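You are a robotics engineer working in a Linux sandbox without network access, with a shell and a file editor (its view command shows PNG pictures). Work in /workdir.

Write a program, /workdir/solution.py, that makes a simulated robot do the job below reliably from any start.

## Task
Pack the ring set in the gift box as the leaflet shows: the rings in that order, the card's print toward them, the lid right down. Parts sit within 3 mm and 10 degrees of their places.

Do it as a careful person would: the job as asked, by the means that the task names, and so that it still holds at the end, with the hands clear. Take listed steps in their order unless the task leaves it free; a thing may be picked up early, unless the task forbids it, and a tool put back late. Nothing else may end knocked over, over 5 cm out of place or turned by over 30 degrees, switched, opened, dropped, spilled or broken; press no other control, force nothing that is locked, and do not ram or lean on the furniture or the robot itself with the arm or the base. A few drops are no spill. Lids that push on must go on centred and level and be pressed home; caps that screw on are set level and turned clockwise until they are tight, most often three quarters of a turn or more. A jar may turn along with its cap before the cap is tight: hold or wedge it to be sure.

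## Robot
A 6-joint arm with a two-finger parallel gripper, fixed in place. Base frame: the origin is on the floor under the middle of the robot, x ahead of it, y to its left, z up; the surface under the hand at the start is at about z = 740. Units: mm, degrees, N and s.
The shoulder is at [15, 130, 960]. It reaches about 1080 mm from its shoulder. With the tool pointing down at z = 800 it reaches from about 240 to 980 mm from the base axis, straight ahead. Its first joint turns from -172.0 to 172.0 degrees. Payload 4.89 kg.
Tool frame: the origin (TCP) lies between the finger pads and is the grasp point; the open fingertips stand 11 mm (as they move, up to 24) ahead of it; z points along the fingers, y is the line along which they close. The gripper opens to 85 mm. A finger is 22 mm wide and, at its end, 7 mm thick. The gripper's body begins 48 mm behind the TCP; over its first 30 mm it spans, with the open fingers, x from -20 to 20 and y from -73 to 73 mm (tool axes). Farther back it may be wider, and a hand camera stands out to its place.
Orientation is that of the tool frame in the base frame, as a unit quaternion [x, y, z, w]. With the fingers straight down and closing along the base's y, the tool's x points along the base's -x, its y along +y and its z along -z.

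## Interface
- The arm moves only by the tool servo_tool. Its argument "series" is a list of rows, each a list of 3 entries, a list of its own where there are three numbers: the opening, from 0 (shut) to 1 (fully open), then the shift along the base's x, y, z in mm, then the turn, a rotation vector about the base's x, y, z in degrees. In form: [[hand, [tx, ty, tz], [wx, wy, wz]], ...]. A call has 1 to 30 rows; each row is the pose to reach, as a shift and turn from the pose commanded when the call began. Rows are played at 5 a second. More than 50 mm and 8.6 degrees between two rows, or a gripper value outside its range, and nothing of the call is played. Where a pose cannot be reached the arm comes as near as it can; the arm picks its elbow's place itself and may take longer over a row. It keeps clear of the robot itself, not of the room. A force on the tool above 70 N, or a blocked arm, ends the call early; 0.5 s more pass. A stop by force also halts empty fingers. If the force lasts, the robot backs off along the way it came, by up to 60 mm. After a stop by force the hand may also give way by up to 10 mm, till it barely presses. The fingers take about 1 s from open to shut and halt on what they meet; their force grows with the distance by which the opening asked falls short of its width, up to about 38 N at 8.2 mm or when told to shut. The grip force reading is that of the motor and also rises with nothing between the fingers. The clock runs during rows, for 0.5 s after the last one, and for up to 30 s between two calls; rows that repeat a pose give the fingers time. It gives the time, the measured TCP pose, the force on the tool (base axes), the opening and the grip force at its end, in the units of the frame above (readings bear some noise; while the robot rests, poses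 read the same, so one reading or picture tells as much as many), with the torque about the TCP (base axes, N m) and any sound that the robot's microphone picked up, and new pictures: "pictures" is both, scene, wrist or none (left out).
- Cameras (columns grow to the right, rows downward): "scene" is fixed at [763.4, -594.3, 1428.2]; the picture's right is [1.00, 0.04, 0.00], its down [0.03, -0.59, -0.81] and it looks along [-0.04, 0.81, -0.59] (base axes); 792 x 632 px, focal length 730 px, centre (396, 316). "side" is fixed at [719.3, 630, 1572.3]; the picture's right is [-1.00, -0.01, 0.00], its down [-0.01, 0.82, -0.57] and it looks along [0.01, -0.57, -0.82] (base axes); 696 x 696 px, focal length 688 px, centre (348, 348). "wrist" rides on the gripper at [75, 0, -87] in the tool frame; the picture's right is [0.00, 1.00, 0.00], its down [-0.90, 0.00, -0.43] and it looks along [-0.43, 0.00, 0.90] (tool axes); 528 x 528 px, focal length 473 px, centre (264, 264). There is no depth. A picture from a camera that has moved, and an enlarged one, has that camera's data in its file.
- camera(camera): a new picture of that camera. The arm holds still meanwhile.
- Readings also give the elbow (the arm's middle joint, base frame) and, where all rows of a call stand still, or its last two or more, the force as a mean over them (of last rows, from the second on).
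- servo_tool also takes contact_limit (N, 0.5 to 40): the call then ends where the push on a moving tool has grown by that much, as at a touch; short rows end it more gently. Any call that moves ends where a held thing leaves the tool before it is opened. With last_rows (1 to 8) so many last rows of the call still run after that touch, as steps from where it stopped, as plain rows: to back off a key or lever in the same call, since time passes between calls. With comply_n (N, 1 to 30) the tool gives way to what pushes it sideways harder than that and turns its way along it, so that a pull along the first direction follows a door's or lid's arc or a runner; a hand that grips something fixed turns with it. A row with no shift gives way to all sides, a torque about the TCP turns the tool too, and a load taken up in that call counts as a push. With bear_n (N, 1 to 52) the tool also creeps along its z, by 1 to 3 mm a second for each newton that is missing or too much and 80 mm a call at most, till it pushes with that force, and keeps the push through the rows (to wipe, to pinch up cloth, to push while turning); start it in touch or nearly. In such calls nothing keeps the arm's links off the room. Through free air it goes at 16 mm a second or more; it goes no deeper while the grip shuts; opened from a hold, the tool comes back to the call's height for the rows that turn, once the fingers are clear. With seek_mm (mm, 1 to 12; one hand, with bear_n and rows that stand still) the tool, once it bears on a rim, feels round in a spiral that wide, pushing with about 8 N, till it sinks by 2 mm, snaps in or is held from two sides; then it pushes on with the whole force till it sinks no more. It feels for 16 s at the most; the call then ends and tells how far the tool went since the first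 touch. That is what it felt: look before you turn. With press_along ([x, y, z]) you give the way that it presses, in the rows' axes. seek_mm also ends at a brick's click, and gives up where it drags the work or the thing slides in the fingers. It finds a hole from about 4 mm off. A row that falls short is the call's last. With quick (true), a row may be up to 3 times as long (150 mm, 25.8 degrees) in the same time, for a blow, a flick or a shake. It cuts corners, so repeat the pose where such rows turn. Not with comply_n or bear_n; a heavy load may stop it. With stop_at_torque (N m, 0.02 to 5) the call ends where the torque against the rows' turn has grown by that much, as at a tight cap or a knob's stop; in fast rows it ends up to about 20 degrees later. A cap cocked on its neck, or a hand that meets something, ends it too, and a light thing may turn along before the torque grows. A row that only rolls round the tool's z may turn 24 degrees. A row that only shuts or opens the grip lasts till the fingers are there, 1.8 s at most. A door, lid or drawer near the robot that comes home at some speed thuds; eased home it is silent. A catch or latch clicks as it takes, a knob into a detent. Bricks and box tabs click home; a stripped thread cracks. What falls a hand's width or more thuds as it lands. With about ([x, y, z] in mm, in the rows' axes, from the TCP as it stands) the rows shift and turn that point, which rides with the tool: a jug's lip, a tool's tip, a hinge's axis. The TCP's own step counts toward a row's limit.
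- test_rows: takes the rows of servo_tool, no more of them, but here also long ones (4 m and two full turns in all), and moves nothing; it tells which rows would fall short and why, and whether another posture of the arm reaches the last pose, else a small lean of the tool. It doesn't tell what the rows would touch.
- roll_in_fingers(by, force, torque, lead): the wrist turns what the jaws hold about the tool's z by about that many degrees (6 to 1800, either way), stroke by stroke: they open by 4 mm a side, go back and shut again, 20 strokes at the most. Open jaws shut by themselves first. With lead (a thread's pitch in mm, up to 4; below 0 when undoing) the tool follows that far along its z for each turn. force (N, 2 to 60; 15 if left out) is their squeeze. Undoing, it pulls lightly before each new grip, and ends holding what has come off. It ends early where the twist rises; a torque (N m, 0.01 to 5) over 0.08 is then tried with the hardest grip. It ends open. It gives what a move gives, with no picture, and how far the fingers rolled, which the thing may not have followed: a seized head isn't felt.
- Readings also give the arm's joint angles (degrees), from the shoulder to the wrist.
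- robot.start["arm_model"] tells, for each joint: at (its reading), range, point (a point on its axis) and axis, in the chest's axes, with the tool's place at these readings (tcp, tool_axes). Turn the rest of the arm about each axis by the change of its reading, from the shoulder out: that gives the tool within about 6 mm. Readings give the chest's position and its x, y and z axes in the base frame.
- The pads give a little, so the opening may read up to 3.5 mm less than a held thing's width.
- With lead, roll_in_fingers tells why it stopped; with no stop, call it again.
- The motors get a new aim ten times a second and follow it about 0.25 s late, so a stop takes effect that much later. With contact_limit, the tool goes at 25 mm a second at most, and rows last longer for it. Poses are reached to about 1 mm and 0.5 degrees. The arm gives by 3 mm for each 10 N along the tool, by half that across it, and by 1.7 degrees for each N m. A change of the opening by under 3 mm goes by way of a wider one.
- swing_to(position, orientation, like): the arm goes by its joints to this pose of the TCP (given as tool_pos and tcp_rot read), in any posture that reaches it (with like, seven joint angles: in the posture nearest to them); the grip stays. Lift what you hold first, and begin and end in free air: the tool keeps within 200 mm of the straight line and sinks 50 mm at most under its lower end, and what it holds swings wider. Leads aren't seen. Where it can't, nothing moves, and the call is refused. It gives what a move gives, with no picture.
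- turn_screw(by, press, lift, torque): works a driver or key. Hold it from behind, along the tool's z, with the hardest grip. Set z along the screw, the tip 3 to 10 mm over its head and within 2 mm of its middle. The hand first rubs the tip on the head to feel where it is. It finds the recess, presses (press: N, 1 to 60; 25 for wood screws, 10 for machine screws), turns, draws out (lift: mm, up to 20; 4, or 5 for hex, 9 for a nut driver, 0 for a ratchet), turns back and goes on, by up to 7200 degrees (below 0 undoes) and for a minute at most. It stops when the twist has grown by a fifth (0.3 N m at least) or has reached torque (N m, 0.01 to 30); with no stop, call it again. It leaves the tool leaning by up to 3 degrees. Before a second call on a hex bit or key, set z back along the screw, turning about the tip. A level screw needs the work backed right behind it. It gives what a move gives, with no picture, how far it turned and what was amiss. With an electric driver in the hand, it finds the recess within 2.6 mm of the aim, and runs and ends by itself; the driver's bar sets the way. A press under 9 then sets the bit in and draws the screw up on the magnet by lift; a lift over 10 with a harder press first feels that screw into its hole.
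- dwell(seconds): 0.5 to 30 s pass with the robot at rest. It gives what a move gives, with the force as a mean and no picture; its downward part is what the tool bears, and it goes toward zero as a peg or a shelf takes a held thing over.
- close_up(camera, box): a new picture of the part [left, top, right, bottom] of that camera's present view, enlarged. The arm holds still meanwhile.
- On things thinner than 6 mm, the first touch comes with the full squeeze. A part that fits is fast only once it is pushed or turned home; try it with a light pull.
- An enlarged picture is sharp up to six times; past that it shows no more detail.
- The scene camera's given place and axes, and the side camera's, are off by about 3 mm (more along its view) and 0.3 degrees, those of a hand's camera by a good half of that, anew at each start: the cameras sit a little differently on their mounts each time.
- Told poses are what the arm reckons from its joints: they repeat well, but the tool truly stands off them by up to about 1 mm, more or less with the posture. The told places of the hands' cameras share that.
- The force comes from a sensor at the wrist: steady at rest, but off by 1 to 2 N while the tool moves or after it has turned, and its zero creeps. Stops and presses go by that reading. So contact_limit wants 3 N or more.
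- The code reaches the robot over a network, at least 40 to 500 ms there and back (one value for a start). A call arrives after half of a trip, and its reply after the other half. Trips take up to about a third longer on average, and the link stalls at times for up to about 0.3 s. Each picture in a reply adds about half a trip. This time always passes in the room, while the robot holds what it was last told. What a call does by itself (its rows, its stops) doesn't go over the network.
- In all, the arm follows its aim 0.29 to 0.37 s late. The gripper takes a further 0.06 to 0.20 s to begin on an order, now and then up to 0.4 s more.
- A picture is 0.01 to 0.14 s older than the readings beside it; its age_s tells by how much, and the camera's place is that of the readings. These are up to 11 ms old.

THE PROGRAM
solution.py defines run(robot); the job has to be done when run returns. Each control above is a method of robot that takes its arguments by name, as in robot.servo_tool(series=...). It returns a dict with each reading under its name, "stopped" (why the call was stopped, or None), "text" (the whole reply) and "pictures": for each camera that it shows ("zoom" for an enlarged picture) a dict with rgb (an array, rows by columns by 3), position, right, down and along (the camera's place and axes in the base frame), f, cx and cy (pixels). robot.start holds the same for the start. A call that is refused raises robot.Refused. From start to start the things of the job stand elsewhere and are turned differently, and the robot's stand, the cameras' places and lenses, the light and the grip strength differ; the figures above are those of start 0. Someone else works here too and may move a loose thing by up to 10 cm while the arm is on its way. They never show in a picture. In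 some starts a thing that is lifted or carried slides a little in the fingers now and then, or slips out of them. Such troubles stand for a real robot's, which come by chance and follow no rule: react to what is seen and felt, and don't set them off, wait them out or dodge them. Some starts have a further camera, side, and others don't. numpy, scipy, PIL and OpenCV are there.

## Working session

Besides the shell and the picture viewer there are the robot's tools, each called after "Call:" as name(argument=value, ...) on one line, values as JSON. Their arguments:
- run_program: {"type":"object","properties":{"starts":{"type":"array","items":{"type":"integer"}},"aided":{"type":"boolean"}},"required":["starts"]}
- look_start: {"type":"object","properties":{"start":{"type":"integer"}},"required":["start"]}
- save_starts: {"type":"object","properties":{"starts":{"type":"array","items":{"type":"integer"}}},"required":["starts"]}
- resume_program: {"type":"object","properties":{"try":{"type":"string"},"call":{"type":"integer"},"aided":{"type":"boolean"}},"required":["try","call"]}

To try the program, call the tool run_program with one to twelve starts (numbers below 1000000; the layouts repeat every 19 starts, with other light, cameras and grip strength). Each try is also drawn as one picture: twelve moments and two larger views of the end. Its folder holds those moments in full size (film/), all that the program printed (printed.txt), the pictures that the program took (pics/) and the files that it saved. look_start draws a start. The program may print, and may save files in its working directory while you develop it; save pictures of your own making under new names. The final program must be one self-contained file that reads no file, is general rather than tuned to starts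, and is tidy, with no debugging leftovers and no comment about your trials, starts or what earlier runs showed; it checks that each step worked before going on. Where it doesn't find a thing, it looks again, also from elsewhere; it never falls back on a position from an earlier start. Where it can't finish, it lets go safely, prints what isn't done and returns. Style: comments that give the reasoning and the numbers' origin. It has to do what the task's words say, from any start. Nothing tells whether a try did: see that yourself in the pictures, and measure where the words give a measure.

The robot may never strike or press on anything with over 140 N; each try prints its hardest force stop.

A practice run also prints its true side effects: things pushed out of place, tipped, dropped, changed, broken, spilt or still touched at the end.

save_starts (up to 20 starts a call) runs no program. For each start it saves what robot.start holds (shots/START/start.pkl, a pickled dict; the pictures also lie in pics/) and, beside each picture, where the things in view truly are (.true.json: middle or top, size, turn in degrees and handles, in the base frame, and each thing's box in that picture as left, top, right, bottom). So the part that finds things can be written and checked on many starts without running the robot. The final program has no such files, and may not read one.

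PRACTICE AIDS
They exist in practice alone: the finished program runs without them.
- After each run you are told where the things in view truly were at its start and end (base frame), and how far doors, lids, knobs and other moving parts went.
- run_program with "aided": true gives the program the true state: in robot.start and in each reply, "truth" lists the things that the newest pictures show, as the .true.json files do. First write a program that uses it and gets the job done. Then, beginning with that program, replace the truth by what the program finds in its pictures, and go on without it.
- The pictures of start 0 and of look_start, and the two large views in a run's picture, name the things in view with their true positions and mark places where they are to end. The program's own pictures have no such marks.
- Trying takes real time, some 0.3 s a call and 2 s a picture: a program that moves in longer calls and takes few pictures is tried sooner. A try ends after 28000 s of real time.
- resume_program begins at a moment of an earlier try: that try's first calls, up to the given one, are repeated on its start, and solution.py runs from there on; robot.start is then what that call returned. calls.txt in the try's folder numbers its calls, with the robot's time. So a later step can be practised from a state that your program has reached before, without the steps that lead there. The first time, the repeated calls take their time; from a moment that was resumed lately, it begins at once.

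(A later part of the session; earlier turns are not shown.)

```bash
cd /workdir/dev; cat src/10_head.py src/20_vision.py
```

```text
"""Pack the ring set in the gift box as the leaflet shows.

The leaflet's steps are followed in order: pad into the box, rings into the pad, card
behind them, lid on. Every fit has only about half a millimetre of play, so each part
is measured by fitting its outline to enlarged pictures, once where it lies and again
in the fingers, and is lowered by feel. A ring that does not stand is stood up first.

Units are mm, degrees and N. A pose is a 4 x 4 matrix, in the base frame unless said.
"""
import itertools

import cv2
import numpy as np
from scipy.spatial.transform import Rotation

# ---------------------------------------------------------------- sizes of the parts
# Measured in enlarged pictures. Each part's frame lies in its middle, with x along its
# length and z up; y points from the ring slots to the card slot and on to the leaflet.
BOX = np.array([114, 55, 16.0])
BOX_FLOOR = 3.0
PAD = np.array([107, 48, 22.0])
RING_SLOT, RING_SLOT_Y, RING_PITCH, RING_SLOT_DEPTH = (22.1, 4.9), -7.0, 25.5, 12.0
CARD_SLOT, CARD_SLOT_Y, CARD_SLOT_DEPTH = (62.0, 2.1), 16.0, 12.0
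CARD = np.array([60, 0.8, 32.0])
LID = np.array([114, 55, 37.0])
# A ring's frame lies in the middle of its band, y along the finger hole, z to the stone.
# Band and stone are superellipses, given by half sizes and exponent.
BAND, BAND_POWER, BAND_HALF_WIDTH, BAND_WIRE = 10.4, 4.65, 1.8, 0.8
STONE, STONE_POWER, STONE_Z = np.array([7.68, 5.75, 3.45]), 2.7, 13.55
# The board's frame lies in the middle of its top; rack and card holder are part of it.
TABLE_Z = 740.0
BOARD = np.array([500, 200, 12.0])
BOARD_Z = TABLE_Z + BOARD[2]
RACK, RACK_AT = np.array([170, 22, 16.0]), (-135, -65, 8)
HOLDER, HOLDER_AT = np.array([72, 20, 13.0]), (140, -65, 6.5)
LEAFLET, LEAFLET_SLOPE = (420, 297), 63  # an A3 sheet that leans back
# Each stone's range of hue in degrees and its least saturation and brightness, all
# with the board's grey mat taken for white. Wood and gold have hues of 30 to 45.
STONE_COLOURS = {"green": (85, 145, .25, .35), "orange": (5, 25, .58, .75),
                 "purple": (245, 310, .22, .4), "teal": (155, 198, .27, .6),
                 "pink": (315, 359, .11, 1.1)}

X, Y, Z = np.eye(3)


class Trouble(Exception):
    """A step did not work; the text says what was seen or felt."""


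# -------------------------------------------------------------------------- geometry
def unit(v):
    v = np.asarray(v, float)
    return v / (np.linalg.norm(v, axis=-1, keepdims=True) + 1e-12)


def pose(axes=None, origin=(0, 0, 0)):
    T = np.eye(4)
    if axes is not None:
        T[:3, :3] = axes
    T[:3, 3] = origin
    return T


def shift(x, y, z):
    return pose(None, (x, y, z))


def spin(axis, degrees):
    return pose(cv2.Rodrigues(unit(axis) * np.radians(degrees))[0])


def inv(T):
    return pose(T[:3, :3].T, -T[:3, :3].T @ T[:3, 3])


def apply(T, points):
    return np.asarray(points, float) @ T[:3, :3].T + T[:3, 3]


def nudged(T, step):
    """T shifted by step[:3] and turned about its own origin by the vector step[3:]."""
    return pose(cv2.Rodrigues(np.radians(step[3:]))[0] @ T[:3, :3], T[:3, 3] + step[:3])


def step_between(A, B):
    """The step with which nudged() takes A to B."""
    turn = Rotation.from_matrix(B[:3, :3] @ A[:3, :3].T).as_rotvec(degrees=True)
    return np.r_[B[:3, 3] - A[:3, 3], turn]


def gap(A, B):
    """Distance and angle between two poses."""
    step = step_between(A, B)
    return np.linalg.norm(step[:3]), np.linalg.norm(step[3:])


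def heading(direction):
    return np.degrees(np.arctan2(direction[1], direction[0]))


def tilt(T):
    return np.degrees(np.arccos(np.clip(T[2, 2], -1, 1)))


def level(T):
    return shift(*T[:3, 3]) @ spin(Z, heading(T[:3, 0]))


def turned_like(T, other):
    """T or T turned end for end, whichever is nearer to the other pose."""
    return min((T, T @ spin(Z, 180)), key=lambda A: gap(A, other)[1])


def corners(size):
    return np.array(list(itertools.product((-.5, .5), repeat=3))) * size


def block_distance(points, block):
    """Distance of points from a block (pose, size); below zero inside it."""
    T, size = block
    over = np.abs((points - T[:3, 3]) @ T[:3, :3]) - np.asarray(size) / 2
    return np.linalg.norm(np.maximum(over, 0), axis=1) + np.minimum(over.max(1), 0)


def hidden(points, eye, blocks):
    """Which of the points have one of the blocks between them and the eye."""
    result = np.zeros(len(points), bool)
    far = np.linalg.norm(eye - points, axis=1) - 15  # short of the camera's own housing
    for T, size in blocks:
        start = (points - T[:3, 3]) @ T[:3, :3]
        way = unit(eye - points) @ T[:3, :3] + 1e-9
        a, b = (np.asarray(size) / 2 - start) / way, (-np.asarray(size) / 2 - start) / way
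        enter, leave = np.minimum(a, b).max(1), np.maximum(a, b).min(1)
        result |= (leave > enter) & (leave > .8) & (enter < far)
    return result


def placed(T, blocks):
    return [(T @ local, size) for local, size in blocks]


# -------------------------------------------------------------------------- pictures
class View:
    """A picture, the pose of its camera, and the blocks known to stand in the way."""

    def __init__(self, picture, mount_error):
        axes = np.stack([picture[k] for k in ("right", "down", "along")], 1)
        self.told = pose(Rotation.from_matrix(axes).as_matrix(), picture["position"])
        self.camera = self.told @ mount_error
        self.f = picture["f"]
        self.centre = np.array([picture["cx"], picture["cy"]]) - .5
        self.rgb = np.asarray(picture["rgb"], np.uint8)
        self.size = np.array(self.rgb.shape[1::-1])
        self.blocks = []
        # Colour counts for more than brightness, since shadows change only the latter.
        lab = cv2.cvtColor(np.float32(self.rgb) / 255, cv2.COLOR_RGB2Lab)
        self.lab = cv2.GaussianBlur(lab * np.float32([1, 1.5, 1.5]), (0, 0), .7)

    @property
    def eye(self):
        return self.camera[:3, 3]

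    def depth(self, points):
        return np.maximum((points - self.eye) @ self.camera[:3, 2], 1)

    def project(self, points):
        sideways = (points - self.eye) @ self.camera[:3, :2]
        return self.centre + self.f * sideways / self.depth(points)[..., None]

    def shows(self, points, margin=3):
        pixels = self.project(points)
        return ((pixels > margin) & (pixels < self.size - 1 - margin)).all(-1)

    def rays(self, pixels):
        sideways = (np.asarray(pixels, float) - self.centre) / self.f
        return unit(sideways @ self.camera[:3, :2].T + self.camera[:3, 2])

    def at_height(self, pixels, z):
        rays = self.rays(pixels)
        return self.eye + rays * (z - self.eye[2]) / np.minimum(rays[..., 2:], -1e-3)

    def flattened(self, image, plane, size, cell):
        """The image as it lies on a plane: columns along its x, rows along its y."""
        corner = inv(self.camera) @ plane @ shift(-size[0] / 2, -size[1] / 2, 0)
        lens = np.array([[self.f, 0, self.centre[0]], [0, self.f, self.centre[1]], [0, 0, 1]])
        return cv2.warpPerspective(image, lens @ (corner[:3, [0, 1, 3]] * [cell, cell, 1]),
                                   (int(size[0] / cell), int(size[1] / cell)),
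                                   flags=cv2.INTER_LINEAR | cv2.WARP_INVERSE_MAP)

    def hsv(self, grey):
        """Hue, saturation and brightness, on a scale where the colour grey is white 1."""
        smooth = cv2.GaussianBlur(np.float32(self.rgb / grey), (0, 0), .8)
        return cv2.split(cv2.cvtColor(smooth, cv2.COLOR_RGB2HSV))


def crossing(eyes, rays):
    """The point nearest to all the rays, and its largest distance from one of them."""
    across = [np.eye(3) - np.outer(r, r) for r in rays]
    point = np.linalg.lstsq(sum(across), sum(a @ e for a, e in zip(across, eyes)), rcond=None)[0]
    return point, max(np.linalg.norm(a @ (point - e)) for a, e in zip(across, eyes))


# -------------------------------------------------------------------------- outlines
# An outline is a function of the eye's place in a part's frame. It gives points on the
# part's edges, the edges' directions, and directions to the side that looks plain.
def joined(*pieces):
    return tuple(np.concatenate(column) for column in zip(*pieces))


def line(start, end, outward, spacing=4.0):
    start, end = np.asarray(start, float), np.asarray(end, float)
    count = max(2, int(np.linalg.norm(end - start) / spacing))
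    along = np.linspace(0, 1, count + 2)[1:-1, None]
    return (start + along * (end - start), np.tile(unit(end - start), (count, 1)),
            np.tile(unit(outward), (count, 1)))


def block_outline(size, rounding=0.0, spacing=4.0):
    """The silhouette of a block whose edges are rounded by that radius."""
    half = np.asarray(size) / 2

    def outline(eye):
        lines = []
        for k, a, b in itertools.product(range(3), (-1, 1), (-1, 1)):
            along, first, second = np.roll(np.eye(3), -k, 0) * [[1], [a], [b]]
            middle = (first + second) * (half - rounding)
            sight = unit(eye - middle)
            if (sight @ first > 0) != (sight @ second > 0):
                outward = unit(first * abs(sight @ second) + second * abs(sight @ first))
                middle = middle + outward * rounding
                lines.append(line(middle - along * half, middle + along * half, outward, spacing))
        return joined(*lines)
    return outline


def slot_rim(x, y, size):
    middle, a, b = np.array([x, y, PAD[2] / 2]), X * size[0] / 2, Y * size[1] / 2
    return joined(*(line(middle + out - along, middle + out + along, out)
                    for out, along in ((a, b), (-a, b), (b, a), (-b, a))))


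PAD_SLOTS = joined(slot_rim(0, CARD_SLOT_Y, CARD_SLOT),
                   *(slot_rim((k - 1.5) * RING_PITCH, RING_SLOT_Y, RING_SLOT) for k in range(4)))
box_outline = block_outline(BOX, 1.2)
lid_outline = block_outline(LID, 1.0, 3.0)
card_outline = block_outline(CARD, 0.0, 1.5)


def pad_outline(eye):
    return joined(block_outline(PAD, .3)(eye), PAD_SLOTS)


def band_curve(count):
    """Points round the outside of a ring's band, with their normals."""
    angle = (np.arange(count) + .5) * 2 * np.pi / count
    circle = np.stack([np.cos(angle), 0 * angle, np.sin(angle)], 1)
    points = BAND * circle / np.linalg.norm(circle, BAND_POWER, axis=1, keepdims=True)
    # The wire is wound as a helix that advances 0.9 mm a turn.
    points[:, 1] = -.9 * np.arctan2(circle[:, 0], -circle[:, 2]) / (2 * np.pi)
    return points, unit(np.sign(circle) * np.abs(circle) ** (BAND_POWER - 1))


def stone_surface(normals):
    """The points of the stone at which it has these normals."""
    dual = STONE_POWER / (STONE_POWER - 1)
    scaled = np.abs(normals * STONE)
    scaled /= np.linalg.norm(scaled, dual, axis=-1, keepdims=True)
    return STONE * np.sign(normals) * scaled ** (dual - 1) + Z * STONE_Z


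def ring_outline(eye):
    """The band's outer and inner silhouette and the stone's, where they stand free."""
    points, normals = band_curve(64)
    along = np.cross(normals, Y)
    rim = np.outer(np.sign(((eye - points) * normals).sum(1)) * np.sign(eye[1]), Y)
    sight = unit(eye - Z * STONE_Z)
    across = unit(np.cross(sight, [.3, .5, .1]))
    around = unit(points[::2, ::2]) @ np.stack([across, np.cross(sight, across)])
    points, along, outward = joined(
        (points - rim * BAND_HALF_WIDTH, along, normals - rim),
        (points + rim * BAND_HALF_WIDTH - normals * BAND_WIRE, along, rim - normals),
        (stone_surface(around), np.cross(around, sight), around))
    # Follow the line of sight just outside each point; drop those where it meets the ring.
    sights = unit(eye - points)
    aside = unit(np.cross(sights, along))
    aside *= np.sign((aside * outward).sum(1))[:, None]
    trail = (points + .6 * aside)[:, None] + sights[:, None] * np.arange(-24, 24, .7)[:, None]
    x, y, z = np.float32(trail).transpose(2, 0, 1)
    radius = (np.abs(x) ** BAND_POWER + np.abs(z) ** BAND_POWER) ** (1 / BAND_POWER)
    in_band = (np.abs(y) < BAND_HALF_WIDTH) & (radius < BAND) & (radius > BAND - BAND_WIRE)
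    in_setting = ((x / 8.8) ** 2 + (y / 6.6) ** 2 < 1) & (np.abs(z - 11.4) < 1.3)
    in_stone = (np.abs(np.float32((trail - Z * STONE_Z) / STONE)) ** STONE_POWER).sum(2) < 1
    free = ~(in_band | in_setting | in_stone).any(1)
    return points[free], along[free], outward[free]


# ------------------------------------------------------------------ fitting outlines
def find_edges(view, outline, T, reach):
    """Look across an outline, up to reach mm to each side, for edges in the picture.

    Gives the outline's visible points, the directions across it, how far along them
    the edge lies, and how clearly it shows (0 to 1). An edge counts as clear when the
    picture is plain just outside it, which tells a silhouette from grooves and glints.
    """
    points, along, outward = outline(apply(inv(T), view.eye))
    points, along, outward = apply(T, points), along @ T[:3, :3].T, outward @ T[:3, :3].T
    across = np.cross(unit(view.eye - points), along)
    seen = (view.shows(points, 6) & (np.linalg.norm(across, axis=1) > .25)
            & ~hidden(points, view.eye, view.blocks))
    if not seen.any():
        return np.zeros((0, 3)), np.zeros((0, 3)), np.zeros(0), np.zeros(0)
    points, along, outward, across = points[seen], along[seen], outward[seen], unit(across[seen])
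    across *= np.sign((across * outward).sum(1))[:, None]
    pixels = view.project(points)
    tangent = unit(view.project(points + .1 * along) - pixels)
    normal = tangent[:, ::-1] * [1, -1]
    scale = 10 * ((view.project(points + .1 * across) - pixels) * normal).sum(1)
    normal, scale = normal * np.sign(scale)[:, None], np.abs(scale)

    half = int(max(2, reach * np.median(scale)))
    plain = int(np.clip(.9 * np.median(scale), 3, 8))
    steps = np.arange(-half - 2, half + plain + 6.0)
    grid = pixels[:, None] + normal[:, None] * steps[:, None]
    profile = np.mean([cv2.remap(view.lab, np.float32(grid + k * tangent[:, None]), None,
                                 cv2.INTER_LINEAR, borderMode=cv2.BORDER_REPLICATE)
                       for k in np.linspace(-4.5, 4.5, 7)], 0)
    slope = np.linalg.norm(profile[:, 2:] - profile[:, :-2], axis=2)
    n = 2 * half + 1
    before, here, after = slope[:, :n], slope[:, 1:n + 1], slope[:, 2:n + 2]
    outside = np.max([slope[:, k:k + n] for k in range(5, 5 + plain)], 0)
    # 0.7 is about twice the slope that the cameras' grain gives on a plain surface.
    clear = here / (here + 2 * outside + .7) * (here >= before) * (here >= after)
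    best = np.arange(len(points)), (clear * np.exp(-.2 * (steps[2:n + 2] / half) ** 2)).argmax(1)
    a, b, c = before[best], here[best], after[best]
    found = best[1] - half + np.clip(.5 * (a - c) / (a - 2 * b + c - 1e-6), -.5, .5)
    return points, across, found / scale, np.clip((clear[best] - .35) / .25, 0, 1)


def tolerance(view, T):
    """How far an edge may lie off a right fit: the arm's repeatability, or most of a pixel."""
    return max(.25, .7 * view.depth(T[:3, 3]) / view.f)


def agreement(outline, T, views):
    """The share of the visible outline that lies on edges of the pictures."""
    shares = []
    for view in views:
        limit = 1.6 * tolerance(view, T)
        _, _, off, clear = find_edges(view, outline, T, limit)
        shares.append(clear * np.exp(-.5 * (off / limit) ** 2))
    shares = np.concatenate(shares)
    return shares.sum() / max(len(shares), 20)


def edge_equations(view, outline, T, reach):
    """Weighted linear equations for a step of the part and for one of the camera."""
    points, across, off, clear = find_edges(view, outline, T, reach)
    spread = max(tolerance(view, T), reach / 3)
    weight = np.sqrt(clear) / (1 + (off / (1.5 * spread)) ** 2) / (2 * spread)
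    part = np.c_[across, np.radians(np.cross(points - T[:3, 3], across))]
    axes = view.camera[:3, :3]
    camera = -np.c_[across @ axes, np.radians(np.cross(points - view.eye, across)) @ axes]
    return part * weight[:, None], camera * weight[:, None], off * weight


def fit(outline, guess, views, reaches, freedom=(20, 20, 20, 20, 20, 20)):
    """The pose near the guess at which the outline lies on the pictures' edges.

    The search narrows through reaches. freedom says how far the guess may be off,
    along and about the part's own axes, and holds what the pictures do not tell.
    """
    T = guess
    hold = np.kron(np.eye(2), guess[:3, :3].T) / np.array(freedom)[:, None]
    for reach in reaches:
        A, _, b = joined(*(edge_equations(view, outline, T, reach) for view in views))
        step = np.linalg.lstsq(np.r_[A, hold], np.r_[b, hold @ step_between(T, guess)], rcond=None)
        T = nudged(T, step[0])
    return T


def best_fit(outline, guesses, views, reaches, **options):
    """Fit from each guess; gives the best agreement and its pose."""
    fits = [fit(outline, guess, views, reaches, **options) for guess in guesses]
    return max(((agreement(outline, T, views), T) for T in fits), key=lambda f: f[0],
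               default=(0, None))


def fit_mount(views, known, outline=None, T=None):
    """Find how a camera sits off its told place, and put its views right.

    known lists (view, outline, pose) of things whose pose is certain. A further thing,
    seen in all the views, may be given with a rough pose that is fitted along.
    """
    error = inv(views[0].told) @ views[0].camera
    # The mounts are told to be off by about 3 mm and 0.3 degrees.
    hold = np.diag(1 / np.array([20] * 6 + [3, 3, 5, .3, .3, .3]))
    for reach in (6, 5, 4, 3, 2, 1.5, 1, .7, .7):
        rows = [edge_equations(view, outline, T, reach) for view in views if outline]
        for sighting in known:
            part, camera, off = edge_equations(*sighting, reach)
            rows.append((0 * part, camera, off))
        part, camera, off = joined(*rows)
        back = hold @ np.r_[np.zeros(6), step_between(error, pose())]
        step = np.linalg.lstsq(np.r_[np.c_[part, camera], hold], np.r_[off, back], rcond=None)[0]
        error = error @ nudged(pose(), step[6:])
        T = nudged(T, step[:6]) if outline else None
        for view in views:
            view.camera = view.told @ error
    return error, T
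```

```bash
cd /workdir/dev; cat src/30_find.py
```

```text
# -------------------------------------------------------------------- finding things
def is_wood(hue, saturation):
    return (hue > 22) & (hue < 62) & (saturation > .27)


def rectangles(view, image, rate, middle, span, cell, count=1, yaws=range(0, 180, 3)):
    """Level poses at the height of middle where rate(flattened image) peaks, best first."""
    peaks = []
    for yaw in yaws:
        plane = shift(*middle) @ spin(Z, yaw)
        rating = rate(view.flattened(image, plane, (span, span), cell))
        for _ in range(count):
            _, value, _, at = cv2.minMaxLoc(rating)
            peaks.append((value, plane @ shift(*(np.array(at) * cell - span / 2), 0)))
            cv2.circle(rating, at, int(8 / cell), -9, -1)
    return distinct(peaks, count, 8, 10)


def distinct(rated, count, distance, angle):
    """The best of the (rating, pose) pairs, leaving out those close to a better one."""
    kept = []
    for value, T in sorted(rated, key=lambda pair: -pair[0]):
        gaps = (gap(turned_like(T, other), other) for _, other in kept)
        if all(d > distance or a > angle for d, a in gaps):
            kept.append((value, T))
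        if len(kept) == count:
            break
    return kept


def patches(view, inside, around, size, middle, span, cell, count=1):
    """Rectangles of that size filled by one mask and framed by another; rated 0 to 1."""
    inner = np.round(np.array(size[:2]) / cell).astype(int)
    outer = inner + 2 * int(size[1] / 6 / cell)
    share = inner.prod() / outer.prod()

    def rate(flat):
        within, wider = cv2.blur(flat, tuple(inner)), cv2.blur(flat, tuple(outer))
        return within[..., 0] * (wider[..., 1] - share * within[..., 1]) / (1 - share)
    return rectangles(view, np.float32(np.dstack([inside, around])), rate, middle, span, cell, count)


def board_candidates(view):
    """A grey rectangle on the wooden table, anywhere in the arm's reach."""
    hue, saturation, value = view.hsv(128)
    wood = is_wood(hue, saturation)
    return patches(view, ~wood & (value > .2), wood & (value > .9), BOARD,
                   (650, 0, BOARD_Z), 1500, 5)


def box_candidates(view, grey, middle, span):
    hue, saturation, value = view.hsv(grey)
    blue = (hue > 190) & (hue < 245) & (saturation > .2) & (value < 1)
    return patches(view, blue, ~blue, BOX, (*middle[:2], BOARD_Z + 12), span, 1.5)


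def pad_candidates(view, grey, middle, span):
    _, saturation, value = view.hsv(grey)
    white = (saturation < .16) & (value > 1.35)
    return patches(view, white, ~white, PAD, (*middle[:2], BOARD_Z + PAD[2]), span, 1.5, 2)


def lid_candidates(view, grey, middle, span):
    """The clear lid shows only by faint edges: rate the four sides of its top.

    Edges are averaged along their length to lift them out of the grain, and count the
    same however strong, so that the lid's are not outdone by those of other things.
    """
    cell = 1.0
    hue, saturation, value = view.hsv(grey)
    # The lid dulls what lies behind it, so nothing in it is dark or of a full colour.
    dull = (value > .75) & (saturation < .36) & ~((hue > 190) & (saturation > .25))
    length, width = (int(side / cell) for side in LID[:2])

    def sides(flat, along, across):
        slope = cv2.blur(cv2.Sobel(flat, cv2.CV_32F, 0, 1, ksize=1), (15, 1))
        slope = slope - cv2.blur(slope, (1, 9))  # soft shadows drop out
        slope = cv2.sqrt(cv2.transform(slope * slope, np.ones((1, 3))))
        slope = cv2.dilate(slope ** 2 / (slope ** 2 + .7), np.ones((5, 1)))
        slope = cv2.blur(slope, (along, 1))
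        return np.roll(slope, across // 2, 0) * np.roll(slope, -(across // 2), 0)

    def rate(flat):
        lab = np.ascontiguousarray(flat[..., :3])
        edges = sides(lab, length, width) * sides(cv2.transpose(lab), width, length).T
        return np.maximum(edges, 0) ** .25 * cv2.blur(flat[..., 3], (length, width))
    return rectangles(view, np.dstack([view.lab, np.float32(dull)]), rate,
                      (*middle[:2], BOARD_Z + LID[2] - 2), span, cell, 3)


def tipped_guesses(tops, height):
    """Poses of a block under those top faces: level, or tipped over the board's edge."""
    tips = [pose()] + [spin(axis, 11) for axis in (X, -X, Y, -Y)]
    return [top @ tip @ shift(0, 0, -height / 2) for top in tops for tip in tips]


def colour_blobs(hsv, colour, paler=1.0):
    """(area in pixels, middle) of each blob of a stone's colour, and the mask of them."""
    low, high, saturation, value = STONE_COLOURS[colour]
    mask = np.uint8((hsv[0] > low) & (hsv[0] < high) & (hsv[1] > saturation * paler)
                    & (hsv[2] > value))
    mask = cv2.morphologyEx(mask, cv2.MORPH_OPEN, np.ones((3, 3)))
    _, _, stats, middles = cv2.connectedComponentsWithStats(mask)
    return list(zip(stats[1:, cv2.CC_STAT_AREA], middles[1:])), mask


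def stone_sightings(view, grey, colour):
    """(area in mm2, pixel) of each thing that may be that stone, largest first."""
    blobs, sightings = sorted(colour_blobs(view.hsv(grey), colour)[0], key=lambda b: -b[0]), []
    while blobs:
        scale = view.f / view.depth(view.at_height(blobs[0][1], BOARD_Z + 10))
        # Glints and the band cut a stone into pieces; gather those within its length.
        near = [np.linalg.norm(middle - blobs[0][1]) < 14 * scale for _, middle in blobs]
        areas, middles = zip(*itertools.compress(blobs, near))
        blobs = [blob for blob, taken in zip(blobs, near) if not taken]
        if 6 < sum(areas) / scale ** 2 < 300:
            sightings.append((sum(areas) / scale ** 2, np.average(middles, 0, areas)))
    return sightings


def ring_turns():
    """Orientations about 12 degrees apart; a ring looks the same turned half round."""
    k = np.arange(300) + .5
    angles = [(2.39996 * i, np.arccos(1 - i / 150), roll)  # a golden-angle spiral
              for i in k for roll in np.radians(np.arange(0, 180, 12))]
    return Rotation.from_euler("ZYZ", angles).as_matrix()


def ring_guesses(views, grey, colour, stone):
    """Poses of a ring round its stone at which the band lies along lines in the pictures."""
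    turns = ring_turns()
    points, normals = band_curve(28)
    free = points[:, 2] < 8
    points = (points[free] * .96 - Z * (STONE_Z + .7)) @ turns.transpose(0, 2, 1) + stone
    along = np.cross(normals[free], Y) @ turns.transpose(0, 2, 1)
    rating = np.zeros(len(turns))
    for view in views:
        dx, dy = (cv2.Sobel(view.lab, cv2.CV_32F, *order, scale=.25) for order in ((1, 0), (0, 1)))
        tensor = np.dstack([(dy * dy).sum(2), (dx * dx).sum(2), -2 * (dx * dy).sum(2)])
        tensor /= tensor[..., :2].sum(2, keepdims=True) + 16  # all clear lines count alike
        tensor = cv2.GaussianBlur(tensor, (0, 0), view.f / view.depth(stone))
        on_stone = np.float32(colour_blobs(view.hsv(grey), colour)[1])
        pixels = view.project(points)
        tx, ty = unit(view.project(points + along) - pixels).transpose(2, 0, 1)
        a, b, c, covered = cv2.split(cv2.remap(np.dstack([tensor, on_stone]), np.float32(pixels),
                                               None, cv2.INTER_LINEAR))
        lines = np.sqrt(np.maximum(a * tx * tx + b * ty * ty + c * tx * ty, 0))
        rating += np.where(covered > .5, .4, np.minimum(lines, .55)).mean(1)
    rated = [(rating[k], pose(turns[k], stone) @ shift(0, 0, -STONE_Z - .7))
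             for k in np.argsort(-rating)[:200]]
    return [T for _, T in distinct(rated, 6, 99, 18)]


def find_leaflet(view, grey, board):
    """The pose of the leaflet's sheet, from its foot: paper with bare wood in front."""
    hue, saturation, value = view.hsv(grey)
    masks = np.dstack([(saturation < .2) & (value > .9), is_wood(hue, saturation)])
    cell, strip = 2, 6

    def rate(flat):
        flat = cv2.blur(flat, (LEAFLET[0] // cell, strip))
        return np.roll(flat[..., 0], -strip // 2, 0) * np.roll(flat[..., 1], strip // 2 + 1, 0)
    value, foot = rectangles(view, np.float32(masks), rate, apply(board, (0, 330, -BOARD[2])),
                             760, cell, 1, heading(board[:3, 0]) + np.arange(-40, 40, 1.5))[0]
    return foot @ spin(X, LEAFLET_SLOPE) @ shift(0, LEAFLET[1] / 2, 0) if value > .4 else None


def read_leaflet(view, grey, leaflet):
    """The stones from left to right with the card behind them, as drawn from above.

    That drawing is the one with four large ovals in a level, evenly spaced row.
    """
    sheet = view.flattened(np.float32(view.rgb / grey), leaflet, (520, 300), .5)
    hsv = cv2.split(cv2.cvtColor(cv2.GaussianBlur(sheet, (0, 0), 1.5), cv2.COLOR_RGB2HSV))
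    ovals = [(*middle, area, colour) for colour in STONE_COLOURS
             for area, middle in colour_blobs(hsv, colour, .7)[0] if 300 < area < 4000]
    rows = []
    for row in itertools.combinations(sorted(ovals), 4):
        x, y, areas, colours = zip(*row)
        pitch = np.mean(np.diff(x))
        if len(set(colours)) == 4 and max(np.ptp(y), np.ptp(np.diff(x))) < .25 * pitch:
            rows.append((min(areas), colours, np.mean(x), np.mean(y), pitch))
    if not rows:
        return None
    _, colours, x, y, pitch = max(rows)
    # The beige pad reaches farther on the card's side of the row.
    beige = (hsv[0] > 25) & (hsv[0] < 70) & (hsv[1] > .12)
    below, above = (cv2.getRectSubPix(np.float32(beige), (int(3 * pitch), int(.35 * pitch)),
                                      (x, y + side * pitch)).mean() for side in (-1, 1))
    return list(colours if above > below - .3 else colours[::-1])


# Each of these gives (agreement, pose) of a part that lies near a place, from close views.
NARROWING = (7, 6, 5, 4, 3, 2, 1.5, 1, .7)


def measure_box(views, grey, near):
    tops = [T for view in views for _, T in box_candidates(view, grey, near, 240)]
    return best_fit(box_outline, [T @ shift(0, 0, -4) for T in tops], views, NARROWING,
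                    freedom=(20, 20, 2, .05, .05, 20))


def measure_pad(views, grey, near):
    tops = [T for view in views for _, T in pad_candidates(view, grey, near, 240)[:1]]
    bodies = [fit(block_outline(PAD), T, views, NARROWING[:5]) for T in tipped_guesses(tops, PAD[2])]
    return best_fit(pad_outline, [T @ spin(Z, end) for T in bodies for end in (0, 180)],
                    views, NARROWING[4:])


def measure_lid(views, grey, near):
    tops = [top for view in views for top in lid_candidates(view, grey, near, 220)]
    return best_fit(lid_outline, tipped_guesses([T for _, T in distinct(tops, 4, 3, 4)], LID[2]),
                    views, NARROWING[1:])


def print_forward(views, card):
    """The card's pose, turned so that its print, the side with black ink, is toward -y."""
    view = max(views, key=lambda v: abs(unit(v.eye - card[:3, 3]) @ card[:3, 1]))
    face = view.flattened(view.lab[..., 0], card @ shift(0, 0, 7) @ spin(X, 90), (44, 12), .2)
    inked = (face < .65 * np.median(face)).mean() > .03
    return card if inked == (apply(inv(card), view.eye)[1] < 0) else card @ spin(Z, 180)


def measure_card(views, guesses):
    rating, card = best_fit(card_outline, guesses, views, NARROWING[4:], freedom=(5, 2, 5, 8, 5, 5))
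    return rating, print_forward(views, card)


def stone_place(views, grey, colour, near):
    """Where the lines of sight to a stone cross, or None."""
    eyes, rays = [], []
    for view in views:
        for _, pixel in stone_sightings(view, grey, colour):
            if np.linalg.norm(view.at_height(pixel, near[2]) - near) < 45:
                eyes.append(view.eye)
                rays.append(view.rays(pixel))
                break
    if len(eyes) < 2:
        return None
    place, miss = crossing(eyes, rays)
    return place if miss < 4 else None


def measure_ring(views, grey, near, colour):
    stone = stone_place(views, grey, colour, near)
    guesses = [] if stone is None else ring_guesses(views, grey, colour, stone)
    return best_fit(ring_outline, guesses, views, (3, 2.5, 2, 1.5, 1, .7, .5))
```

```bash
cd /workdir/dev; cat src/40_arm.py src/50_world.py
```

```text
# -------------------------------------------------------------------------- the hand
FULL_OPENING = 85.0
# The told place of the wrist camera in the tool frame; it looks 25.5 degrees inward.
WRIST_CAMERA = shift(75, 0, -86.8) @ spin(Y, -25.5) @ spin(Z, 90)


def fingertip(opening):
    """How far the tips stand ahead of the TCP: the fingers swing on 57 mm links."""
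    return 24.6 - 57.15 + np.sqrt(57.15 ** 2 - (opening / 2 - 5.4) ** 2)


def hand_blocks(opening):
    """The hand as blocks in the tool frame, from its told sizes and its pictures."""
    tip, inner = fingertip(opening), opening / 2
    blocks = []
    for side in (-1, 1):
        blocks += [(shift(0, side * (inner + 3.5), tip - 19), (22, 7, 38)),     # pad
                   (shift(0, side * (inner + 10), tip - 24), (15, 7, 35)),      # its back
                   (shift(0, side * (inner + 16), tip - 57), (36, 30, 38))]     # knuckle
    return blocks + [(shift(0, 0, -68), (40, 146, 40)),                         # body
                     (shift(0, 0, -135), (76, 76, 114)),                        # wrist
                     (shift(-43, 0, -106), (24, 34, 46)),                       # connector
                     (WRIST_CAMERA @ shift(0, 0, -17), (32, 32, 32))]           # camera


def block_skin(block, spacing):
    """Points all over a block's faces."""
    T, size = block
    ticks = [np.linspace(-.5, .5, int(np.ceil(s / spacing)) + 1) for s in size]
    grid = np.stack(np.meshgrid(*ticks), -1).reshape(-1, 3)
    return apply(T, grid[np.abs(grid).max(1) > .499] * size)


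def hand_skin(opening):
    """Points on the hand: close together on the fingers, which go among the parts."""
    return np.concatenate([block_skin(block, 5.5 if min(block[1]) < 10 else 16)
                           for block in hand_blocks(opening)])


def finger_outline(opening):
    """The edges of the finger pads that the wrist camera sees against the table."""
    tip, lines = fingertip(opening), []
    grazing = unit([tip + 83, 0, 68])  # square to the line of sight over the near corner
    for side in (-1, 1):
        inner, out = Y * side * opening / 2, Y * side
        corner = inner + [6, 0, tip - 5] + 5 * grazing  # the corners have a 5 mm radius
        lines += [line(inner + [-11, 0, tip - 6], inner + [-11, 0, tip - 31], -out, 2),
                  line(inner + [-6, 0, tip], inner + [6, 0, tip], -out, 1.5),
                  line(corner + out, corner + 5.5 * out, grazing, .4),
                  line(inner + 6.6 * out + [11, 0, tip - 5],
                       inner + 6.6 * out + [11, 0, tip - 13], out, 1.5)]
    return lambda eye: joined(*lines)


# --------------------------------------------------------------------------- the arm
class Arm:
    """Moves the tool to poses in the base frame and takes pictures."""

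    def __init__(self, robot):
        self.robot = robot
        self.model = robot.start["arm_model"]
        self.chest = pose(None, robot.start["chest position"])
        self.reading = robot.start
        self.aim = self.measured
        self.opening = min(FULL_OPENING, self.width)
        self.mount_error = {name: pose() for name in robot.start["pictures"]}
        self.lenses = {name: View(p, pose()) for name, p in robot.start["pictures"].items()}

    @property
    def measured(self):
        return pose(Rotation.from_quat(self.reading["tcp_rot"]).as_matrix(),
                    self.reading["tool_pos"])

    @property
    def width(self):
        return self.reading["gripper_width"]

    @property
    def force(self):
        return np.array(self.reading["force"], float)

    def forward(self, angles):
        """The tool's pose, and a point and the axis of each joint, at these angles."""
        T, points, axes = self.chest, [], []
        for angle, at, point, axis in zip(angles, *(self.model[k] for k in ("at", "point", "axis"))):
            points.append(apply(T, point))
            axes.append(T[:3, :3] @ axis)
            turn = spin(axis, angle - at)
            turn[:3, 3] = point - turn[:3, :3] @ point
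            T = T @ turn
        tool = pose(np.transpose(self.model["tool_axes"]), self.model["tcp"])
        return T @ tool, np.array(points), np.array(axes)

    def joints_for(self, tool):
        """Joint angles that reach the pose, elbow up and clear of the stops, or None."""
        swing = heading(tool[:3, 3]) - 10  # the shoulder sits to the left of the first axis
        angles = np.array([swing, 30, 0, 90, 120, 90, swing - heading(tool[:3, 1]) + 90])
        for _ in range(25):
            T, points, axes = self.forward(angles)
            miss = step_between(T, tool)
            if np.abs(miss).max() < .05:
                angles[6] = (angles[6] + 180) % 360 - 180
                low, high = np.transpose(self.model["range"])
                margin = np.where(high > low, 6, -1)
                return angles if ((angles > low + margin) & (angles < high - margin)).all() else None
            rates = np.c_[np.radians(np.cross(axes, T[:3, 3] - points)), axes].T
            step = np.linalg.lstsq(rates, miss, rcond=1e-6)[0]
            angles = angles + step * min(1, 25 / np.abs(step).max())
        return None

    def play(self, poses, **options):
        """Go through the poses, one row each. Gives why the arm stopped early, or None."""
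        for first in range(0, len(poses), 20):  # 20 rows turn by less than half a turn
            chunk = poses[first:first + 20]
            steps = [step_between(self.aim, T) for T in chunk]
            rows = [[float(self.opening / FULL_OPENING), s[:3].tolist(), s[3:].tolist()]
                    for s in steps]
            self.reading = self.robot.servo_tool(series=rows, **options)
            self.aim = chunk[-1]
            if self.reading["stopped"] or gap(self.aim, self.measured)[0] > 8:
                self.aim = self.measured
                return self.reading["stopped"] or "the arm fell short"
        return None

    @staticmethod
    def straight(start, end, stride):
        """Poses along a straight way, at most stride mm and 8 degrees apart."""
        distance, angle = gap(start, end)
        count = int(max(distance / stride, angle / 8)) + 1
        return [nudged(start, step_between(start, end) * (k + 1) / count) for k in range(count)]

    def move(self, tool, stride=15.0, **options):
        return self.play(self.straight(self.aim, tool, stride) + [tool], **options)

    def travel(self, tool, height):
        """Go up to the height, across and down to the pose.

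        The tool turns as the joints would, so the wrist never runs into its stop.
        """
        up, over = (shift(0, 0, max(0, height - T[2, 3])) @ T for T in (self.aim, tool))
        start, end = np.array(self.reading["joint angles"], float), self.joints_for(tool)
        if end is None:
            raise Trouble("a pose is out of the arm's reach")
        for T in (up, over):  # at full stretch the arm has to draw in as it rises
            for _ in range(12):
                if np.hypot(*T[:2, 3]) > 900 and self.joints_for(T) is None:
                    T[:2, 3] *= .995
        count = int(max(gap(up, over)[0] / 35, np.abs(end - start)[3:].max() / 7.5)) + 1
        corners_ = [self.aim, up]
        for share in np.arange(1, count) / count:
            axes = self.forward(start + share * (end - start))[0][:3, :3]
            corners_.append(pose(axes, up[:3, 3] + share * (over - up)[:3, 3]))
        corners_ += [over, tool]
        way = [T for a, b in zip(corners_, corners_[1:]) if max(gap(a, b)) > .01
               for T in self.straight(a, b, 36 if a is not self.aim and b is not tool else 20)]
        stopped = self.play(way + [tool])
        if stopped:
            raise Trouble(f"stopped on the way: {stopped}")

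    def set_opening(self, opening):
        self.opening = float(np.clip(opening, 0, FULL_OPENING))
        self.play([self.aim])

    def view(self, camera="wrist", around=None, span=None):
        """A new picture; with around and span, enlarged to span mm round that point."""
        lens = self.lenses[camera]
        told = self.aim @ WRIST_CAMERA if camera == "wrist" else lens.told
        lens.camera = told @ self.mount_error[camera]
        if around is None:
            reply = self.robot.camera(camera=camera)
        else:
            around = np.asarray(around, float)
            # More than six times shows nothing further.
            share = np.clip(span * lens.f / lens.depth(around) / lens.size.min(), 1 / 6, .99)
            half = share * lens.size / 2
            middle = np.clip(lens.project(around), half, lens.size - half)
            box = [int(round(edge)) for edge in np.r_[middle - half, middle + half]]
            reply = self.robot.close_up(camera=camera, box=box)
        view = View(next(iter(reply["pictures"].values())), self.mount_error[camera])
        if camera == "wrist":  # the camera's place is told more finely than the tool's
            self.aim = view.told @ inv(WRIST_CAMERA)
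        view.blocks = placed(self.aim, hand_blocks(self.width))
        return view


# ------------------------------------------------------------------------- the bench
OUTLINES = {"box": box_outline, "pad": pad_outline, "card": card_outline, "lid": lid_outline,
            **dict.fromkeys(STONE_COLOURS, ring_outline)}
RING_BLOCKS = [(pose(), (2 * BAND, 2 * BAND_HALF_WIDTH, 2 * BAND)), (shift(0, 0, STONE_Z), 2 * STONE)]
BLOCKS = {"box": [(pose(), BOX)], "pad": [(pose(), PAD)], "card": [(pose(), CARD)],
          "lid": [(pose(), LID)], **dict.fromkeys(STONE_COLOURS, RING_BLOCKS)}
# Right fits agree by 0.85 or more, the faint lid's by 0.75; wrong ones by far less.
SURE = {"box": .7, "pad": .7, "card": .65, "lid": .6, **dict.fromkeys(STONE_COLOURS, .8)}
# Side of the enlarged picture that holds a part with some room round it.
SPANS = {"box": 160, "pad": 160, "card": 100, "lid": 175, **dict.fromkeys(STONE_COLOURS, 64)}
# Nothing on the table is taller than the shut box.
CLEAR_Z = BOARD_Z + BOX[2] + LID[2] + 8


def lowest_point(name, T):
    if name not in STONE_COLOURS:
        return apply(T, corners(BLOCKS[name][0][1]))[:, 2].min()
    band = apply(T, band_curve(64)[0])[:, 2].min() - BAND_HALF_WIDTH * abs(T[2, 1])
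    return min(band, apply(T, stone_surface(-T[2, :3]))[2])


class Bench:
    """What stands where. It moves the wrist camera about to find that out."""

    def __init__(self, arm):
        self.arm = arm
        self.board = self.leaflet = self.grey = None
        self.things = {}    # name -> pose when last measured
        self.overview = []  # the latest pictures of the whole board
        self.surveys = 0

    # ---- room to move
    def floors(self, rise=0.0):
        """Table and board; the board a little wider, for the error of its pose."""
        board = shift(0, 0, rise) @ self.board
        return [(board @ shift(0, 0, -BOARD[2] - 200), (3000, 3000, 400)),
                (board @ shift(0, 0, -BOARD[2] / 2), BOARD + (3, 3, 0))]

    def obstacles(self, *but):
        blocks = [(self.board @ shift(*RACK_AT), RACK), (self.board @ shift(*HOLDER_AT), HOLDER)]
        if self.leaflet is not None:
            blocks.append((self.leaflet @ shift(0, 0, -40), (LEAFLET[0] + 30, LEAFLET[1] + 20, 96)))
        for name, T in self.things.items():
            if name not in but:
                blocks += placed(T, BLOCKS[name])
        return blocks

    @staticmethod
    def room(points, blocks):
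        return min(block_distance(points, block).min() for block in blocks)

    def effort(self, tool, angles=None):
        """Degrees that the joints turn to reach a pose; None if the arm has no room there."""
        goal = self.arm.joints_for(tool)
        if goal is None:
            return None
        # The wrist's three housings each fit in a ball of 75 mm radius.
        wrist = np.r_[self.arm.forward(goal)[1][4:6], [apply(tool, (0, 0, -242))]]
        if self.room(wrist, self.floors() + self.obstacles()) < 85:
            return None
        return np.abs(goal - (self.arm.reading["joint angles"] if angles is None else angles)).max()

    def go(self, tool, hanging=0.0):
        """Travel to a pose with the fingers, or what hangs so far below the TCP, clear."""
        self.arm.travel(tool, CLEAR_Z + max(28, hanging))

    # ---- looking
    def look_at(self, point, distance, lean, dislike):
        """Aim the wrist camera at a point, leaning by about that much from straight down.

        dislike(camera pose) weighs the directions to look from, in degrees of detour.
        """
        skin, options = hand_skin(FULL_OPENING)[::3], []
        for more, yaw in itertools.product((0, 12, 24), range(0, 360, 30)):
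            camera = (shift(*point) @ spin(Z, heading(self.board[:3, 1]) + yaw)
                      @ spin(Y, 180 - lean - more) @ spin(Z, 90) @ shift(0, 0, -distance))
            tool = camera @ inv(WRIST_CAMERA)
            effort = self.effort(tool)
            if effort is not None and self.room(apply(tool, skin), self.obstacles()) > 20:
                options.append((.3 * effort + 3 * more + dislike(camera), tool))
        if not options:
            raise Trouble("no place to look from")
        self.go(min(options, key=lambda option: option[0])[1])
        if self.arm.opening < FULL_OPENING:
            self.arm.set_opening(FULL_OPENING)

    def look_along_board(self, x, y, distance, lean, yaw=0):
        """A whole picture of a place on the board, looking toward its y turned by yaw."""
        wanted = (self.board @ spin(Z, yaw))[:3, 1]
        self.look_at(apply(self.board, (x, y, 0)), distance, lean,
                     lambda camera: -400 * unit(camera[:2, 1]) @ wanted[:2])
        return self.arm.view()

    def find_board(self):
        """The board's rough pose from the fixed cameras, or else from high above."""
        for bearing in (None, 0, 30, -30):
            if bearing is not None:
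                self.arm.travel(spin(Z, bearing) @ shift(480, 0, 1200) @ spin(Y, 180), 0)
            rating, board = max((found for camera in self.arm.lenses
                                 for found in board_candidates(self.arm.view(camera))),
                                key=lambda found: found[0])
            if rating > .5:
                # Its front, with the rack, is toward the robot.
                self.board = board if board[:3, 1] @ board[:3, 3] > 0 else board @ spin(Z, 180)
                return
        raise Trouble("the packing board is not to be seen")

    def survey(self):
        """Pictures of the board and the table round it, from other places each time."""
        y, lean, yaw = ((-25, 5, 0), (-90, 20, -90), (-70, 20, 90), (50, 15, 0))[self.surveys % 4]
        self.surveys += 1
        self.overview = [self.look_along_board(x, y, 390, lean, yaw) for x in (-240, -30, 200)]

    def get_bearings(self):
        """Find board, box and leaflet, and calibrate the wrist camera. Gives the rings' order."""
        self.find_board()
        view = self.look_along_board(0, 0, 390, 5)
        self.grey = np.median(view.flattened(view.rgb, self.board, (300, 160), 3), (0, 1))
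        box = box_candidates(view, self.grey, self.board[:3, 3], 500)[0][1]
        order = self.study_leaflet()

        # The fingers show where the camera sits; the box, seen from three sides, how it points.
        x, y, _ = apply(inv(self.board), box[:3, 3])
        views, fingers = [], []
        for yaw in (90, 0, -90):
            views.append(self.look_along_board(x, y, 210, 25.5, yaw))
            fingers.append((views[-1], finger_outline(self.arm.width), self.arm.aim))
            views.append(self.arm.view("wrist", box[:3, 3], SPANS["box"]))
        self.arm.set_opening(40)
        views.append(self.arm.view())
        fingers.append((views[-1], finger_outline(self.arm.width), self.arm.aim))
        fit_mount(views, fingers)
        rating, box = measure_box(views[1::2], self.grey, box[:3, 3])
        error, box = fit_mount(views, fingers, box_outline, box)
        if agreement(box_outline, box, views) < SURE["box"]:
            raise Trouble("the gift box is not to be seen")
        self.arm.mount_error["wrist"] = error
        self.things["box"] = turned_like(level(box), self.board)

        self.survey()
        self.board[2, 3] = box[2, 3] - BOX[2] / 2
        body = self.board @ shift(0, 0, -BOARD[2] / 2)
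        guesses = [body @ shift(x, y, 0) for x in (-24, -12, 0, 12, 24) for y in (-8, 0, 8)]
        rating, body = best_fit(block_outline(BOARD, .5, 8), guesses, self.overview,
                                (12, 10) + NARROWING, freedom=(30, 30, .01, .001, .001, 5))
        if rating < .4:
            raise Trouble("the board's edges are not to be seen")
        self.board = level(body @ shift(0, 0, BOARD[2] / 2))
        return order

    def study_leaflet(self):
        for x, y in ((0, 300), (120, 280), (-100, 280), (60, 360)):
            view = self.look_along_board(x, y, 600, 42)
            self.leaflet = find_leaflet(view, self.grey, self.board)
            order = self.leaflet is not None and read_leaflet(view, self.grey, self.leaflet)
            if order:
                return order
        raise Trouble("the leaflet cannot be read")

    def likely_places(self, name):
        """Where the overview shows something like that part, most likely first."""
        rated = []
        for view in self.overview:
            middle = view.at_height(view.centre, BOARD_Z)
            if name in STONE_COLOURS:
                found = [(area, shift(*view.at_height(pixel, BOARD_Z + 8)))
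                         for area, pixel in stone_sightings(view, self.grey, name)]
            elif name == "lid":
                found = [best_fit(lid_outline, tipped_guesses([top], LID[2]), self.overview,
                                  NARROWING[:7])
                         for _, top in lid_candidates(view, self.grey, middle, 520)]
            elif name == "card":
                found = [(1, self.board @ shift(*HOLDER_AT[:2], 19))]
            else:
                search = pad_candidates if name == "pad" else box_candidates
                found = search(view, self.grey, middle, 520)
            printed = [(self.leaflet, (LEAFLET[0] + 20, LEAFLET[1] + 20, 6))]
            rated += [(rating, T) for rating, T in found if rating > .3 and not hidden(
                view.at_height([view.project(T[:3, 3])], TABLE_Z), view.eye, printed)[0]]
        return [T[:3, 3] for _, T in distinct(rated, 2, 25, 180)]

    def measure(self, name, near):
        """Look at a place from two sides or more. Gives the part's pose if it is there."""
        views, blocks = [], self.obstacles(name, "lid")
        small = name in STONE_COLOURS or name == "card"
        probes = near + corners((14, 14, 14)) * small

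        def dislike(camera):
            sight = camera[:3, 2]
            alike = max((sight @ view.camera[:3, 2] for view in views), default=0)
            edge_on = name == "card" and abs(unit(sight[:2]) @ self.board[:2, 1]) < .4
            return (1200 * max(0, alike - .8) + 200 * edge_on
                    + 60 * hidden(probes, camera[:3, 3], blocks).mean())

        for _ in range(4):
            self.look_at(near, 200 if small else 225, 35 if name == "card" else 28, dislike)
            views.append(self.arm.view("wrist", near, SPANS[name]))
            views[-1].blocks += blocks
            if len(views) < 2:
                continue
            if name in STONE_COLOURS:
                rating, T = measure_ring(views, self.grey, near, name)
            elif name == "card":
                rating, T = measure_card(views, [pose(self.board[:3, :3], near) @ shift(0, 0, z)
                                                 for z in (0, 5, 10)])
            else:
                rating, T = {"box": measure_box, "pad": measure_pad,
                             "lid": measure_lid}[name](views, self.grey, near)
            DEBUG("measure", name, rating, T, views)
            if rating > SURE[name] - .05 * (len(views) - 2):
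                self.things[name] = T
                return T
            if rating < .35:
                break
        return None

    def locate(self, name):
        """Measure a part: where it was, then where the overview shows it, then anew."""
        if name in self.things:
            T = self.things.pop(name)
            if self.measure(name, apply(T, Z * 4)) is not None:
                return self.things[name]
            self.survey()
        for _ in range(4):
            for near in self.likely_places(name):
                if self.measure(name, near) is not None:
                    return self.things[name]
            self.survey()
        raise Trouble(f"the {name} is not to be seen")
```

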